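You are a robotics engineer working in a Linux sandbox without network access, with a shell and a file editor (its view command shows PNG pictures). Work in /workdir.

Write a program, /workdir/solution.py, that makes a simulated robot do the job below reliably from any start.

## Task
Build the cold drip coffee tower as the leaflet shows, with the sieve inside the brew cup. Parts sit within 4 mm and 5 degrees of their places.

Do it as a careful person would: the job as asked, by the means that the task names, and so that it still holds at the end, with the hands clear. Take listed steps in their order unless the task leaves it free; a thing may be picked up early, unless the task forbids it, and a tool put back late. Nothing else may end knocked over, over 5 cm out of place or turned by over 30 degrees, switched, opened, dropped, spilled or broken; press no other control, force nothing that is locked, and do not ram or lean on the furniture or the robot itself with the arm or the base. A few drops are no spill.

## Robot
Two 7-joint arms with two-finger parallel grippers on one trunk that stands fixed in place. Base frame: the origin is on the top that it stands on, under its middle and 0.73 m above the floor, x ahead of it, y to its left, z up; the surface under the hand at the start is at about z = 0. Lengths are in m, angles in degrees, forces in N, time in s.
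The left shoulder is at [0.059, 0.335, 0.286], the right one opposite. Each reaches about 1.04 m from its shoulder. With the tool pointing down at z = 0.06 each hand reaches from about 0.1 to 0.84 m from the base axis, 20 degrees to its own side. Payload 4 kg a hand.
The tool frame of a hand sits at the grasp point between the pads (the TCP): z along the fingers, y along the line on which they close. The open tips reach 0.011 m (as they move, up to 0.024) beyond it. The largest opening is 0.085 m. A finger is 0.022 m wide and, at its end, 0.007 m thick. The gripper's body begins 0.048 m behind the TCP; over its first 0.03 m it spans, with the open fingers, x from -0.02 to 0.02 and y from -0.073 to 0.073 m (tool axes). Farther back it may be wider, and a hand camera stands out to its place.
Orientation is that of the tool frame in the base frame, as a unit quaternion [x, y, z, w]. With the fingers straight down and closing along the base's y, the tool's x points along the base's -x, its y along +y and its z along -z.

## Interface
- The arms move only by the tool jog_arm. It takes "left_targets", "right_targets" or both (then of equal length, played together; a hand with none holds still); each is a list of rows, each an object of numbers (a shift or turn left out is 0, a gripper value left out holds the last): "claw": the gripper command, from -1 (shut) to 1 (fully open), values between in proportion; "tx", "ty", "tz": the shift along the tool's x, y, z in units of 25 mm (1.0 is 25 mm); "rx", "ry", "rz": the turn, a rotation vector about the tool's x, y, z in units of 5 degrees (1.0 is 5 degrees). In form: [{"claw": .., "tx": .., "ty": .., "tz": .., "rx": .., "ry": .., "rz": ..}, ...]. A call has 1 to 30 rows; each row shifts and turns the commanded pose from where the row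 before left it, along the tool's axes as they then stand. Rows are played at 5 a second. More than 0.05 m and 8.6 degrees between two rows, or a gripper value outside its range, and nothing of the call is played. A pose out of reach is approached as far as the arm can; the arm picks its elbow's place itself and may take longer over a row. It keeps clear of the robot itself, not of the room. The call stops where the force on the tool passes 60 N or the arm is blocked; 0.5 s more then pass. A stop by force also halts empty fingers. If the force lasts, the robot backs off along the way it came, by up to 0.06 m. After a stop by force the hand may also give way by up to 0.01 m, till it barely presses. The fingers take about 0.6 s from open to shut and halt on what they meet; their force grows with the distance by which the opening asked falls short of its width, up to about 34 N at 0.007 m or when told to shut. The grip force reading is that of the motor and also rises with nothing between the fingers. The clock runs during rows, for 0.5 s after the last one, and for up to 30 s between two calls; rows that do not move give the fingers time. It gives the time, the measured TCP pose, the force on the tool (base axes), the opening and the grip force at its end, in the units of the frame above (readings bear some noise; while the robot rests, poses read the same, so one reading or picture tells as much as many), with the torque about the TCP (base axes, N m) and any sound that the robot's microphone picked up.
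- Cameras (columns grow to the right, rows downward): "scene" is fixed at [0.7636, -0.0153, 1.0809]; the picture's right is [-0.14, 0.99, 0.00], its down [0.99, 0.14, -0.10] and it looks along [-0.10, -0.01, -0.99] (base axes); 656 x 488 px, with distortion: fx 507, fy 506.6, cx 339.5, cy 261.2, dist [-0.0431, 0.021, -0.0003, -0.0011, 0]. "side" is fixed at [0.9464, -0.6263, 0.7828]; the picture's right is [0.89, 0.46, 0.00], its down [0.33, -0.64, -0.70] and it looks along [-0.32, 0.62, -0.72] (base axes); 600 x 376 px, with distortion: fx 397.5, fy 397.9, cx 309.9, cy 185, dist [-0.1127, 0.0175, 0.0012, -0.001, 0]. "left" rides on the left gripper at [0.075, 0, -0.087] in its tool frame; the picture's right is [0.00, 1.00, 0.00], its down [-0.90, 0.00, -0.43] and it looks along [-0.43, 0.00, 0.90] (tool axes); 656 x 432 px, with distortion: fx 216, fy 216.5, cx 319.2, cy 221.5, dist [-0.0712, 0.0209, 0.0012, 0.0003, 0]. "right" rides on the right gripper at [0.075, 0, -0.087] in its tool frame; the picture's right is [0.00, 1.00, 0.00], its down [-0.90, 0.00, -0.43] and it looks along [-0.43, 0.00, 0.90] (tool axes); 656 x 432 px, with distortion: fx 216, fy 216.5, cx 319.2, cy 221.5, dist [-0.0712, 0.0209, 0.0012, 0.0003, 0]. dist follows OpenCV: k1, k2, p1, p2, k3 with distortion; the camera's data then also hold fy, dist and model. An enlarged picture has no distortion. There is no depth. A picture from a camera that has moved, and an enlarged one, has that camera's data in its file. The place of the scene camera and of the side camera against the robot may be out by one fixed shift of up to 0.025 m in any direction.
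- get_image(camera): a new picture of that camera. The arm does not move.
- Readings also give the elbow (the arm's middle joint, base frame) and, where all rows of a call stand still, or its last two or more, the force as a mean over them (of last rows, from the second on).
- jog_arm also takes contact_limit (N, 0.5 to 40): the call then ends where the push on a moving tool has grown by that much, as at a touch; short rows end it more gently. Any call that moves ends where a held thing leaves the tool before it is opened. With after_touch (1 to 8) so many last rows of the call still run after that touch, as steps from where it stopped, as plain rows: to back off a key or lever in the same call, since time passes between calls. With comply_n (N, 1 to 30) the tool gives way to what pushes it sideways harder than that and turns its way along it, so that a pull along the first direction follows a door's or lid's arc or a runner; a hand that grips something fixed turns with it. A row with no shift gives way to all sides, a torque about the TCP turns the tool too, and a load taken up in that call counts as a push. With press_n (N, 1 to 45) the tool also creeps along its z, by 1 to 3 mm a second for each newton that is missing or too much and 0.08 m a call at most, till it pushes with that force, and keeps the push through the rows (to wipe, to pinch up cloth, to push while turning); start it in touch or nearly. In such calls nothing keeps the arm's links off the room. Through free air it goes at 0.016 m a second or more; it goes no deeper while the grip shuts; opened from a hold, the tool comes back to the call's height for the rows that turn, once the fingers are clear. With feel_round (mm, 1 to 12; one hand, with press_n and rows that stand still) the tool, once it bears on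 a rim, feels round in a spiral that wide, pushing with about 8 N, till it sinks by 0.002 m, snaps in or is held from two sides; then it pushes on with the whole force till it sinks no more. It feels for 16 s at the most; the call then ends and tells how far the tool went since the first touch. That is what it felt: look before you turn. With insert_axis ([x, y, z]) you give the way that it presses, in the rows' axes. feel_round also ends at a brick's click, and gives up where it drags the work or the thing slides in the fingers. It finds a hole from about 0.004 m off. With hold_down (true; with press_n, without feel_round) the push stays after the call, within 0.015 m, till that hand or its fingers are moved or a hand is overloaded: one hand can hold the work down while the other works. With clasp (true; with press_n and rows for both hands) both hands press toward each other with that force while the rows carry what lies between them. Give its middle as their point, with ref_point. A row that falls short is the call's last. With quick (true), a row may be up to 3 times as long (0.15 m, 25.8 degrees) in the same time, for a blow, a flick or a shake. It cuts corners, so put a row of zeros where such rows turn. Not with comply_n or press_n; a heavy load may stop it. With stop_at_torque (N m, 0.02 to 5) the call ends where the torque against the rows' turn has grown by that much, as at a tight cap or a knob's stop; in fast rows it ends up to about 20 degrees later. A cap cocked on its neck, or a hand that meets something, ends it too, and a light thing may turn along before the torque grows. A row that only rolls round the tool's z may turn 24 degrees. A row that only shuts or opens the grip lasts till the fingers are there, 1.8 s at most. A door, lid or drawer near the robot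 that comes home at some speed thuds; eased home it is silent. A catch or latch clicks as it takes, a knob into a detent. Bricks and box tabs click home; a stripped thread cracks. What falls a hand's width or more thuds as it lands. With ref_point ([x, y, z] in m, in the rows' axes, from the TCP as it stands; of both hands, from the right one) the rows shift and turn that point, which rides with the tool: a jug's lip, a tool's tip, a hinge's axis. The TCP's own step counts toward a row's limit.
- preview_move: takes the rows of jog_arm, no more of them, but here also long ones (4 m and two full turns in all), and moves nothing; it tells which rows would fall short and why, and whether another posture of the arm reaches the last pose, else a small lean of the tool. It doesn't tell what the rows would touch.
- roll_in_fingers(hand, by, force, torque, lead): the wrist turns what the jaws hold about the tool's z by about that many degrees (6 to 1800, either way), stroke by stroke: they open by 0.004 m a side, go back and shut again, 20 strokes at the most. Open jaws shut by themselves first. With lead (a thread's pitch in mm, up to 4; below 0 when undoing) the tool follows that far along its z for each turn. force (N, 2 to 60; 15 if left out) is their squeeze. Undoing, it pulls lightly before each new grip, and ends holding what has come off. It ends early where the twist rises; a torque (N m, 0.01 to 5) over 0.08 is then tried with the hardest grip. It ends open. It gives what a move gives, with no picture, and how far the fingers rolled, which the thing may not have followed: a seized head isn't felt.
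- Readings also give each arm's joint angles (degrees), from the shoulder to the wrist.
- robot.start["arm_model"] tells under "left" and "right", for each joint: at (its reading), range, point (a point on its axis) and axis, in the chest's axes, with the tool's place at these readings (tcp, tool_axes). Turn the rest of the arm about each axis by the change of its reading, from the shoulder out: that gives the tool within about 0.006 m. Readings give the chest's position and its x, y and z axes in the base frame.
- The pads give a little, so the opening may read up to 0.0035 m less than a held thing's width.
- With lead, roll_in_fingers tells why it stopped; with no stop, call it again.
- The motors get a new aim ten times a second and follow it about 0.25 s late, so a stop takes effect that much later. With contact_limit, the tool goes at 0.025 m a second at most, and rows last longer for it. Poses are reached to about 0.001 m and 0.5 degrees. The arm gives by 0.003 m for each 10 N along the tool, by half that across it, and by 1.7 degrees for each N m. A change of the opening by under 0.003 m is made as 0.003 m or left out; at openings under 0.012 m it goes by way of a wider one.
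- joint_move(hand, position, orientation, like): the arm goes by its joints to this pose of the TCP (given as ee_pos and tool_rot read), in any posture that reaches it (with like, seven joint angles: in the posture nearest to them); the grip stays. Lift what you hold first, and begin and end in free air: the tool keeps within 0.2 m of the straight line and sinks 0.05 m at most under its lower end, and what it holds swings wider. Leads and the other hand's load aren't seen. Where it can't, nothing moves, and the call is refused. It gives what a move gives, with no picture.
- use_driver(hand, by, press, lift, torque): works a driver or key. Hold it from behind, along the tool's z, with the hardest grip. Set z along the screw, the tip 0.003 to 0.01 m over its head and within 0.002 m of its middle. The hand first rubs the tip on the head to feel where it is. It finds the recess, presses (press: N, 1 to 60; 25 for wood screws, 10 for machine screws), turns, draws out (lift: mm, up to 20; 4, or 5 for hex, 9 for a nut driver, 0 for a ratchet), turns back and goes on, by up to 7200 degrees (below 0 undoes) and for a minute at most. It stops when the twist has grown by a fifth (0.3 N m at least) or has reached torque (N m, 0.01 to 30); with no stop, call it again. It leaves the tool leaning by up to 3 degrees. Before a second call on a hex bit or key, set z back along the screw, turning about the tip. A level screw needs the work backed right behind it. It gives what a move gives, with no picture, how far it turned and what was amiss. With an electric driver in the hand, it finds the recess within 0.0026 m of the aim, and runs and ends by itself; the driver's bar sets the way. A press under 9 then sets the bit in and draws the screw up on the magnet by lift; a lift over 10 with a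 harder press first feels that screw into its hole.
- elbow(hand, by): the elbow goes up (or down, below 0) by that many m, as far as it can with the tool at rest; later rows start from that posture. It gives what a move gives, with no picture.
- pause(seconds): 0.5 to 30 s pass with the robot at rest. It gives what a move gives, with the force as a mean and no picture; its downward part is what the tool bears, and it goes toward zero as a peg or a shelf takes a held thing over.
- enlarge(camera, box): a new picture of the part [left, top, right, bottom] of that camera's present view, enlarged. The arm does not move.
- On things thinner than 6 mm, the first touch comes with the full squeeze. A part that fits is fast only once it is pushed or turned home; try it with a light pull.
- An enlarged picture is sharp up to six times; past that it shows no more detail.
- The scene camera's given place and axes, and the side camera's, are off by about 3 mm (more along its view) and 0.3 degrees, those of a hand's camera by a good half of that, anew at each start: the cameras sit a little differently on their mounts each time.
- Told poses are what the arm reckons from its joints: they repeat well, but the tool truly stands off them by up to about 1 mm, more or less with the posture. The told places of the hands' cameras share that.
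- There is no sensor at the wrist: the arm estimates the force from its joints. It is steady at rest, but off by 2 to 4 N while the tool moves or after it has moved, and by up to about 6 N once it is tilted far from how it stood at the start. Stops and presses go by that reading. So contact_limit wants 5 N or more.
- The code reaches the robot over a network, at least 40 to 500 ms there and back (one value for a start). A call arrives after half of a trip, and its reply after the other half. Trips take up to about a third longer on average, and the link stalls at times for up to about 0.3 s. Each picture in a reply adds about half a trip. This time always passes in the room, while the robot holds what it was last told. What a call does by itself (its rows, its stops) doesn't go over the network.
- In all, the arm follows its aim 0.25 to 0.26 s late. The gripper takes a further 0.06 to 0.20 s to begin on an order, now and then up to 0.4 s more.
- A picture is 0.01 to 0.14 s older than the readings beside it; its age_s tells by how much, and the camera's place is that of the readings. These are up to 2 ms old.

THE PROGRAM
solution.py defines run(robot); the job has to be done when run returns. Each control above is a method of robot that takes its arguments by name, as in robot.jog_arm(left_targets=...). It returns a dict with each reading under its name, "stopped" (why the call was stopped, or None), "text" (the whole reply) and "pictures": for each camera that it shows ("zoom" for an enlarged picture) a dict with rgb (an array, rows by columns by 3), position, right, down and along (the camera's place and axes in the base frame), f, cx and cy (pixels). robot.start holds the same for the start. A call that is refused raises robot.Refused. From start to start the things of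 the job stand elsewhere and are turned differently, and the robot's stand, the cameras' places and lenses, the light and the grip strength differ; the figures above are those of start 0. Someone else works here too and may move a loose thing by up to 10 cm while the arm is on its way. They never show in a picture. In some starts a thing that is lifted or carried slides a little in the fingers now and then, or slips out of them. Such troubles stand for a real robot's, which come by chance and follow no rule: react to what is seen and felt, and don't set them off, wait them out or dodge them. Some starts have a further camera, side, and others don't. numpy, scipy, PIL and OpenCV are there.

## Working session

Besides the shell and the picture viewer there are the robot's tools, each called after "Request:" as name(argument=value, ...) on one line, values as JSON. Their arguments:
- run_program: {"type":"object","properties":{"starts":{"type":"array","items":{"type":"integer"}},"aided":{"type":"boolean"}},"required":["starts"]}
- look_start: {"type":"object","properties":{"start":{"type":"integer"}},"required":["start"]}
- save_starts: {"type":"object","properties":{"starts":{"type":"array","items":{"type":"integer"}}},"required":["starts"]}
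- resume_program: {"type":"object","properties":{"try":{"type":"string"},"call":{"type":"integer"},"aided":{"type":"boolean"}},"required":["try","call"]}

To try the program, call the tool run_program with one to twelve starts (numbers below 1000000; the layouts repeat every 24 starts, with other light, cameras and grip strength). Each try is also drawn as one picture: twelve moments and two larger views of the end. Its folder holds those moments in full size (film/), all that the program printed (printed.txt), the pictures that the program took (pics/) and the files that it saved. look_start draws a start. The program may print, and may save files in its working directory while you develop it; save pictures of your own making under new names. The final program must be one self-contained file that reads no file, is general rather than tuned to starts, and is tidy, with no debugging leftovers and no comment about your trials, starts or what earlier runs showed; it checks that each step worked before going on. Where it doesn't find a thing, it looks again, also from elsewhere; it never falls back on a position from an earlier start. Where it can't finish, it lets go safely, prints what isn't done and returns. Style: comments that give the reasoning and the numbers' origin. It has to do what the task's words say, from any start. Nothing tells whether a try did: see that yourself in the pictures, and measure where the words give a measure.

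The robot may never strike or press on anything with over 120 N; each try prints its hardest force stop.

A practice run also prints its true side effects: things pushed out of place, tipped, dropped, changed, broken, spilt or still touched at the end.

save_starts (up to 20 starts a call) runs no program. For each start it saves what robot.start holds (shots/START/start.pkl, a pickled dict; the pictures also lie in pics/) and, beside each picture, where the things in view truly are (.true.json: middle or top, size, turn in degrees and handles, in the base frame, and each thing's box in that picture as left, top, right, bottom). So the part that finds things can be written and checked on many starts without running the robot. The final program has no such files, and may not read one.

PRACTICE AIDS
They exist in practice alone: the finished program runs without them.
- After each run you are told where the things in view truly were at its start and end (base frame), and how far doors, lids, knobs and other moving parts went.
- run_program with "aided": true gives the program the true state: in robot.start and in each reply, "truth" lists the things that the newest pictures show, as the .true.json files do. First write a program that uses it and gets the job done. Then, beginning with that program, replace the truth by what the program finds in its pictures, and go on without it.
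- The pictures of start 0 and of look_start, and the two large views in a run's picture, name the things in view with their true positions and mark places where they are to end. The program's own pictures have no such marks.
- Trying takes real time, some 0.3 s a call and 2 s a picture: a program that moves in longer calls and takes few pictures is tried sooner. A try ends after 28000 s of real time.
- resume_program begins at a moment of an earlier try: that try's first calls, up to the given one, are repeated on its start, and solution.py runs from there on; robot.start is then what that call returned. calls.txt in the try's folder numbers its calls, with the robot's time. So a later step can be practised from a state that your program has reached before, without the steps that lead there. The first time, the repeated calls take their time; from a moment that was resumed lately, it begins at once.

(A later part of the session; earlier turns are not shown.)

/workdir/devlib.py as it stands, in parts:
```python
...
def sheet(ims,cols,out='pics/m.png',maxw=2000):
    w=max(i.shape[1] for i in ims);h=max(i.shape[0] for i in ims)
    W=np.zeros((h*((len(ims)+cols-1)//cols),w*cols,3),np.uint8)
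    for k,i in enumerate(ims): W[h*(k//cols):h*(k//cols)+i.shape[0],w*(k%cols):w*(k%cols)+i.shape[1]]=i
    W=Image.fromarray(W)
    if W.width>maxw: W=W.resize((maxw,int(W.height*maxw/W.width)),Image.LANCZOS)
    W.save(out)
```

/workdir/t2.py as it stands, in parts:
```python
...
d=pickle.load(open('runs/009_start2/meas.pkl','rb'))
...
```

View /workdir/start0/pics/000_scene.png

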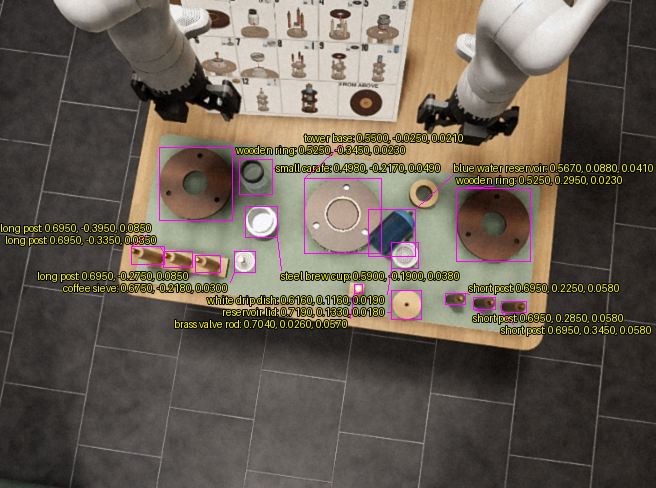

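View /workdir/start0/pics/000_side.png

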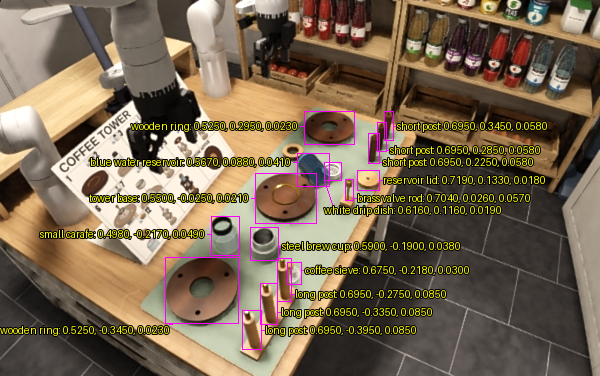

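```bash
cd /workdir; cat t2.py; cat t4.py; python -c "
import json;d=json.load(open('shots/2/pics/000_scene.true.json'))
for t in (d if isinstance(d,list) else d['things']): print(t)
"; cat dev/e4.py
```

```text
exec(open('devlib.py').read())
d=pickle.load(open('runs/009_start2/meas.pkl','rb'))
cams={h:Camera(h) for h in HANDS}
def fitcircle(views,shape,pose,r,z,centre=np.zeros(2),freez=True,reach=6):
    # free radius and height of one circle
    for rc in(reach,4,3,2,2):
        A=[];B=[]
        for v in views:
            w=around(90); loc=np.r_[centre,z]+r*w; P=pose.at(loc)
            shr=loc.copy()
            ok=v.shows(P)&~(shape.blocks(loc,pose.local(v.pose.p)))
            P=P[ok];w=w[ok]@pose.R.T
            if not len(P): continue
            S=v.slopes(P); t=unit(np.einsum('nij,nj->ni',S,np.cross(pose.axis,w))); n=t[:,::-1]*(1,-1)
            m,c=v.nearest_edges(v.project(P),n,rc); g=np.einsum('ni,nij->nj',n,S); W=np.sqrt(c*np.maximum(1-(m/rc)**2,0)**2)
            A.append(np.c_[(g*w).sum(1),g@pose.axis]*W[:,None]);B.append(m*W)
        if not A: return None
        A=np.concatenate(A);B=np.concatenate(B)
        if not freez: A[:,1]=0
        x=np.linalg.solve(A.T@A+np.eye(2)*1e5,A.T@B); r+=x[0];z+=x[1]
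    return round(float(r*1000),2),round(float(z*1000),2),round(float(np.std(B-A@x)),2)
if __name__=='__main__':
  ims=[]
  for h in HANDS:
    vs=[View(d[k],cams[h]) for k in d if k.startswith(h+'_base') and not k.endswith('pose')]
    pose=Pose([0.55,-0.025,0.008],turn(UP*np.pi))
    t=time.time()
    pose=calibrate(vs,BASE,pose,freedom([5*MM]*3,0.3*DEG,3*DEG))
    print(h,time.time()-t,cams[h].error[:3]*1000,cams[h].error[3:]/DEG,pose.p,pose.axis,np.arctan2(pose.R[1,0],pose.R[0,0])/DEG)
    for v in vs:
        p,q=refine([v],BASE,pose,freedom([3*MM,3*MM,0],0)); p2,q2=refine([v],BASE,pose,freedom([3*MM]*3,0)); print('   ',(p.p-pose.p)*1000,round(q,2),(p2.p-pose.p)*1000)
    for r,z in BASE.corners: print(r,z,fitcircle(vs,BASE,pose,r,z))
    for w in around(3): print('hole',fitcircle(vs,BASE,pose,BASE.holes,0.02,PITCH*w[:2]))
    ims+=[overlay(v,[(BASE,pose)]) for v in vs[:6:2]]
  sheet(ims,3)
  pickle.dump({h:c.error for h,c in cams.items()},open('cal9.pkl','wb'))
exec(open('devlib.py').read())
for h in HANDS:
    ims=[];tl=[]
    for s in range(24):
        st=pickle.load(open(f'shots/{s}/start.pkl','rb')); pic=st['pictures'][h]
        ims.append(pic['rgb'].astype(np.float32).mean(2))
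        R=Rotation.from_quat(st[h+'_tool_rot']).as_matrix(); tl.append(R.T@(pic['position']-st[h+'_ee_pos']))
    A=np.array(ims); 
    # row where the palm's top edge is, column where the right finger's inner edge is
    out=[]
    for a in A:
        col=a[335:375,290:300].mean(1); g=np.abs(np.diff(col)); i=g.argmax(); r=335+i+(g[i+1]-g[i-1])/(g[i-1]+g[i]+g[i+1])
        row=a[262:270,380:405].mean(0); g=np.abs(np.diff(row)); i=np.clip(g.argmax(),1,len(g)-2); c=380+i+(g[i+1]-g[i-1])/(g[i-1]+g[i]+g[i+1])
        out.append((r,c))
    print(h,np.round(np.array(out).T,1)); print(np.round(np.array(tl).T*1000,1))
{'name': 'long post', 'centre': [0.695, -0.275, 0.085], 'size': [0.022, 0.022, 0.152], 'yaw': 90.0, 'tilt': 0, 'foot_top_z': [0.009, 0.161], 'box': [332, 125, 342, 157]}
{'name': 'short post', 'centre': [0.695, 0.225, 0.058], 'size': [0.022, 0.022, 0.099], 'yaw': 90.0, 'tilt': 0, 'foot_top_z': [0.008, 0.107], 'box': [313, 365, 325, 378]}
{'name': 'long post', 'centre': [0.695, -0.335, 0.085], 'size': [0.022, 0.022, 0.152], 'yaw': 90.0, 'tilt': 0, 'foot_top_z': [0.009, 0.161], 'box': [334, 98, 345, 131]}
{'name': 'short post', 'centre': [0.695, 0.285, 0.058], 'size': [0.022, 0.022, 0.099], 'yaw': 90.0, 'tilt': 0, 'foot_top_z': [0.008, 0.107], 'box': [310, 392, 323, 408]}
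{'name': 'long post', 'centre': [0.695, -0.395, 0.085], 'size': [0.022, 0.022, 0.152], 'yaw': 90.0, 'tilt': 0, 'foot_top_z': [0.009, 0.161], 'box': [337, 72, 346, 107]}
{'name': 'short post', 'centre': [0.695, 0.345, 0.058], 'size': [0.022, 0.022, 0.099], 'yaw': 90.0, 'tilt': 0, 'foot_top_z': [0.008, 0.107], 'box': [308, 421, 320, 439]}
{'name': 'wooden ring', 'centre': [0.525, -0.345, 0.023], 'size': [0.156, 0.154, 0.009], 'yaw': 90.0, 'tilt': 0, 'foot_top_z': [0.018, 0.027], 'box': [378, 97, 445, 161]}
{'name': 'wooden ring', 'centre': [0.525, 0.295, 0.023], 'size': [0.156, 0.154, 0.009], 'yaw': 90.0, 'tilt': 0, 'foot_top_z': [0.018, 0.027], 'box': [359, 372, 432, 447]}
{'name': 'small carafe', 'centre': [0.488, -0.211, 0.049], 'size': [0.06, 0.06, 0.082], 'yaw': -97.0, 'tilt': 0, 'foot_top_z': [0.008, 0.09], 'box': [411, 166, 440, 199]}
{'name': 'steel brew cup', 'centre': [0.59, -0.19, 0.038], 'size': [0.064, 0.064, 0.06], 'yaw': 90.0, 'tilt': 0, 'foot_top_z': [0.008, 0.068], 'box': [367, 173, 395, 203]}
{'name': 'coffee sieve', 'centre': [0.663, -0.195, 0.03], 'size': [0.044, 0.044, 0.044], 'yaw': 110.0, 'tilt': 0, 'foot_top_z': [0.008, 0.052], 'box': [339, 179, 358, 197]}
{'name': 'white drip dish', 'centre': [0.59, 0.14, 0.019], 'size': [0.054, 0.054, 0.022], 'yaw': 90.0, 'tilt': 0, 'foot_top_z': [0.008, 0.03], 'box': [358, 322, 383, 347]}
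{'name': 'blue water reservoir', 'centre': [0.48, 0.14, 0.061], 'size': [0.06, 0.06, 0.104], 'yaw': 90.0, 'tilt': 0, 'foot_top_z': [0.009, 0.113], 'box': [407, 323, 442, 353]}
{'name': 'reservoir lid', 'centre': [0.721, 0.108, 0.018], 'size': [0.06, 0.06, 0.019], 'yaw': 110.0, 'tilt': 0, 'foot_top_z': [0.008, 0.027], 'box': [298, 302, 325, 329]}
{'name': 'brass valve rod', 'centre': [0.704, 0.026, 0.057], 'size': [0.016, 0.016, 0.097], 'yaw': 90.0, 'tilt': 1, 'foot_top_z': [0.008, 0.105], 'box': [318, 271, 325, 280]}
{'name': 'coffee tower leaflet', 'centre': [0.253, -0.243, 0.133], 'size': [0.42, 0.193, 0.265], 'yaw': 87.0, 'tilt': 0, 'foot_top_z': [0.0, 0.265], 'box': [473, 38, 610, 275]}
def run(robot):
    b=Bot(robot); out={}
    T=lambda n,i=0: np.array(sorted(truth(robot,n),key=lambda t:t['centre'][1])[i]['centre'])
    base=T('brass valve rod')*[0,1,0]+[0.55,-0.051,0.028]
    def mv(h,p,R=None,**kw):
        r=b.move(h,p,R,**kw)
        ex={k:v for k,v in r.items() if not k.startswith(('left_','right_','chest','time','truth','pictures','text','stopped'))}
        if ex: print(ex)
    def look(h,c,yaw,pitch,d,rad,key):
        R=down(yaw,pitch); mv(h,np.array(c)-R[:,2]*d,R); b.rep(h,key); print('   elbow',b.last[h+'_elbow'])
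        out[key]=b.zoom(h,c,rad); out[key+'_pose']=b.pose(h)
    mv('left',[0.45,0.55,0.35]); mv('right',[0.45,-0.5,0.35])
    for i,bx in enumerate([[0,0,656,488]]):
        out['scene%d'%i]=robot.enlarge(camera='scene',box=bx)['pictures']['zoom']
    for h,sg in(('right',-1),('left',1)):
        mv(h,[0.55,sg*0.2,0.25],down(sg*20))
        for yaw in(20,110,200,290):
            look(h,base,sg*yaw,0,0.15,0.09,f'{h}_base{yaw}')
        look(h,base,sg*200,25,0.15,0.09,f'{h}_baseA')
        look(h,base,sg*110,0,0.2,0.09,f'{h}_baseB')
        look(h,base,sg*20,-25,0.15,0.09,f'{h}_baseC')
        for n,c,rad in ([('cup',T('steel brew cup'),0.045),('carafe',T('small carafe'),0.05),('sieve',T('coffee sieve'),0.035),('ring',T('wooden ring'),0.085)] if h=='right' else [('dish',T('white drip dish'),0.035),('res',T('blue water reservoir'),0.06),('lid',T('reservoir lid'),0.04),('ring2',T('wooden ring',1),0.085),('rod',T('brass valve rod'),0.06)]):
            dd=0.23-c[2] if n in('sieve',) else 0.19-c[2]
            look(h,c,sg*20,-15 if n in('lid','rod','sieve') else 0,dd,rad,n+'0')
            if n in('cup','dish','res','carafe'):
                look(h,c,sg*20,8,dd,rad,n+'1')
                look(h,c,sg*60,-30,dd,rad,n+'2')
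        mv(h,[0.45,sg*0.5,0.3],down(sg*20))
    out['truth']=robot.start['truth']
    pickle.dump(out,open('meas.pkl','wb'))
```

```bash
cd /workdir; mkdir -p old; cp -r src old/src1; cp devlib.py old/devlib1.py
python - <<'E'
import pickle
for r in ('007_start2','008_start20'):
    d=pickle.load(open(f'runs/{r}/meas.pkl','rb')); print(r,list(d))
import glob
print(glob.glob('runs/009_start2/*'),glob.glob('runs/009_start2/pics/*')[:4])
import json
print(open(sorted(glob.glob('runs/009_start2/pics/*.json'))[-1]).read())
st=pickle.load(open('shots/2/start.pkl','rb'))
print(list(st)); print(st['arm_model']['right']); print({k:v for k,v in st['pictures']['left'].items() if k!='rgb'})
for s in range(24):
    p=pickle.load(open(f'shots/{s}/start.pkl','rb'))['pictures']['scene']; print(s,p['position'].round(2),p['along'].round(2),round(p['f']),p['rgb'].shape[:2],end=' | ')
E
cat showpk.py
```

```text
007_start2 ['carafe_top', 'carafe_held', 'carafe_pose', 'carafe_z', 'carafe_side', 'carafe_pose2', 'carafe_under', 'long_top', 'long_held', 'long_pose', 'long_z', 'long_side', 'long_pose2', 'long_under', 'grip_a', 'ring_top', 'ring_held', 'ring_pose', 'ring_z', 'ring_side', 'ring_pose2', 'ring_under', 'cup_top', 'cup_held', 'cup_pose', 'cup_z', 'cup_side', 'cup_pose2', 'cup_under', 'sieve_top', 'sieve_held', 'sieve_pose', 'sieve_z', 'sieve_side', 'sieve_pose2', 'sieve_under', 'dish_top', 'dish_held', 'dish_pose', 'dish_z', 'dish_side', 'dish_pose2', 'dish_under', 'short_top', 'short_held', 'short_pose', 'short_z', 'short_side', 'short_pose2', 'short_under', 'res_top', 'res_held', 'res_pose', 'res_z', 'res_side', 'res_pose2', 'res_under', 'lid_top', 'lid_held', 'lid_pose', 'lid_z', 'lid_side', 'lid_pose2', 'lid_under', 'rod_top', 'rod_held', 'rod_pose', 'rod_z', 'rod_side', 'rod_pose2',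 'rod_under']
008_start20 ['cup_top', 'cup_held', 'cup_pose', 'cup_z', 'cup_side', 'cup_pose2', 'cup_under', 'sieve_top', 'sieve_held', 'sieve_pose', 'sieve_z', 'sieve_side', 'sieve_pose2', 'sieve_under', 'g0_0.085', 'g0_0.085_pose', 'g0_0.05', 'g0_0.05_pose', 'g0_0.015', 'g0_0.015_pose', 'g-90_0.085', 'g-90_0.085_pose', 'g-90_0.05', 'g-90_0.05_pose', 'g-90_0.015', 'g-90_0.015_pose', 'gfull', 'dish_top', 'dish_held', 'dish_pose', 'dish_z', 'dish_side', 'dish_pose2', 'dish_under', 'res_top', 'res_held', 'res_pose', 'res_z', 'res_side', 'res_pose2', 'res_under', 'lid_top', 'lid_held', 'lid_pose', 'lid_z', 'lid_side', 'lid_pose2', 'lid_under', 'rod_top', 'rod_held', 'rod_pose', 'rod_z', 'rod_side', 'rod_pose2', 'rod_under']
['runs/009_start2/film', 'runs/009_start2/calls.txt', 'runs/009_start2/solution.py', 'runs/009_start2/printed.txt', 'runs/009_start2/pics', 'runs/009_start2/meas.pkl', 'runs/009_start2/film.png'] ['runs/009_start2/pics/075_zoom.png', 'runs/009_start2/pics/066_zoom.json', 'runs/009_start2/pics/007_zoom.json', 'runs/009_start2/pics/080_zoom.png']
{"position": [0.5816, -0.0168, 0.2501], "right": [-0.3373, 0.9414, -0.0018], "down": [0.7179, 0.2585, 0.6465], "along": [0.6091, 0.2167, -0.763], "f": 821.0, "cx": 330.7, "cy": 314.4, "age_s": 0.056}
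['stopped', 'text', 'time_s', 'left_ee_pos', 'left_tool_rot', 'left_ft_force', 'left_ft_torque', 'left_gripper_width', 'left_gripper_force', 'left_joint angles', 'left_elbow', 'right_ee_pos', 'right_tool_rot', 'right_ft_force', 'right_ft_torque', 'right_gripper_width', 'right_gripper_force', 'right_joint angles', 'right_elbow', 'chest position', 'chest axes', 'pictures', 'arm_model']
{'at': [-32.78, 34.02, -74.75, 83.62, 32.7, 86.85, 139.0], 'range': [[-175.0, 175.0], [-126.0, 126.0], [-175.0, 175.0], [2.0, 145.0], [-175.0, 175.0], [-117.0, 117.0], [-175.0, 175.0]], 'point': [[0.06, -0.33, -0.1283], [0.0571, -0.3345, 0.0], [0.1526, -0.4036, 0.1744], [0.2482, -0.4632, 0.3522], [0.4018, -0.3224, 0.3444], [0.4816, -0.2529, 0.3387], [0.4815, -0.2526, 0.1712]], 'axis': [[0.0, 0.0, 1.0], [0.5415, 0.8407, 0.0], [-0.4703, 0.3029, -0.8289], [-0.5299, 0.6541, 0.5398], [-0.7536, -0.6551, 0.0541], [-0.6561, 0.7547, 0.0003], [-0.0005, -0.0008, 1.0]], 'slides': [False, False, False, False, False, False, False], 'tcp': [0.4816, -0.2525, 0.0292], 'tool_axes': [[-1.0, 0.0, -0.0005], [0.0, 1.0, 0.0008], [0.0005, 0.0008, -1.0]]}
{'position': array([0.3612, 0.1432, 0.3672]), 'right': array([1.7e-03, 1.0e+00, 2.0e-04]), 'down': array([ 0.9026, -0.0017,  0.4304]), 'along': array([ 4.304e-01, -6.000e-04, -9.026e-01]), 'f': 216.0, 'cx': 319.2, 'cy': 221.5, 'fy': 216.5, 'dist': array([-0.0712,  0.0209,  0.0012,  0.0003,  0.    ]), 'model': 'radial', 'age_s': 0.046}
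0 [ 0.76 -0.02  1.08] [-0.1  -0.01 -0.99] 507 (488, 656) | 1 [0.92 0.07 1.05] [-0.27  0.05 -0.96] 528 (488, 656) | 2 [0.67 0.14 1.1 ] [ 0.01 -0.16 -0.99] 492 (488, 656) | 3 [0.85 0.22 1.03] [-0.16 -0.24 -0.96] 412 (488, 656) | 4 [0.71 0.05 1.07] [-0.1   0.03 -0.99] 392 (488, 656) | 5 [ 0.84 -0.08  1.06] [-0.12  0.15 -0.98] 488 (488, 656) | 6 [0.84 0.14 1.06] [-0.13 -0.16 -0.98] 417 (488, 656) | 7 [0.98 0.26 1.37] [-0.22 -0.13 -0.97] 653 (488, 656) | 8 [ 0.89 -0.03  1.06] [-0.26  0.05 -0.96] 486 (488, 656) | 9 [ 0.82 -0.03  1.08] [-0.12  0.03 -0.99] 529 (488, 656) | 10 [0.73 0.02 1.09] [-0.01 -0.05 -1.  ] 440 (488, 656) | 11 [0.67 0.13 1.08] [ 0.05 -0.09 -0.99] 381 (488, 656) | 12 [ 0.99 -0.13  1.02] [-0.33  0.08 -0.94] 557 (488, 656) | 13 [0.92 0.11 1.02] [-0.28 -0.04 -0.96] 505 (488, 656) | 14 [0.76 0.02 1.07] [-0.09  0.08 -0.99] 402 (488, 656) | 15 [1.05 0.12 1.38] [-0.28 -0.07 -0.96] 656 (488, 656) | 16 [0.87 0.12 1.06] [-0.16 -0.14 -0.98] 474 (488, 656) | 17 [0.81 0.23 1.04] [-0.11 -0.25 -0.96] 429 (488, 656) | 18 [ 0.95 -0.18  1.4 ] [-0.19  0.1  -0.98] 656 (488, 656) | 19 [0.86 0.09 1.07] [-0.18 -0.13 -0.97] 416 (488, 656) | 20 [ 0.89 -0.01  1.07] [-0.18  0.1  -0.98] 508 (488, 656) | 21 [ 0.84 -0.09  1.07] [-0.12  0.07 -0.99] 511 (488, 656) | 22 [0.94 0.06 1.04] [-0.25 -0.11 -0.96] 499 (488, 656) | 23 [0.85 0.08 1.06] [-0.16 -0.09 -0.98] 434 (488, 656) | import sys,pickle
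from PIL import Image,ImageDraw
d=pickle.load(open(sys.argv[1],'rb')); cols=int(sys.argv[2]); ks=sys.argv[3:]
ims=[Image.fromarray(d[k]['rgb']) for k in ks]
w=max(i.width for i in ims);h=max(i.height for i in ims)
W=Image.new('RGB',(w*cols,h*((len(ims)+cols-1)//cols)))
for k,(i,f) in enumerate(zip(ims,ks)):
    W.paste(i,(w*(k%cols),h*(k//cols))); ImageDraw.Draw(W).text((w*(k%cols)+3,h*(k//cols)+3),f,fill=(255,255,0))
if W.width>2000: W=W.resize((2000,int(W.height*2000/W.width)),Image.LANCZOS)
W.save('pics/m.png')
```

```bash
cd /workdir; python - <<'E'
exec(open('devlib.py').read())
d=pickle.load(open('runs/009_start2/meas.pkl','rb')); e=pickle.load(open('runs/007_start2/meas.pkl','rb'))
ims=[d[k]['rgb'][:,100:560] for k in('cup0','cup2','carafe0','carafe2','dish0','dish2','sieve0')]+[e['carafe_side']['rgb'][:,100:560]]
sheet([((i/255)**0.8*255).astype(np.uint8) for i in ims],4)
E
```

```text
(no output)
```

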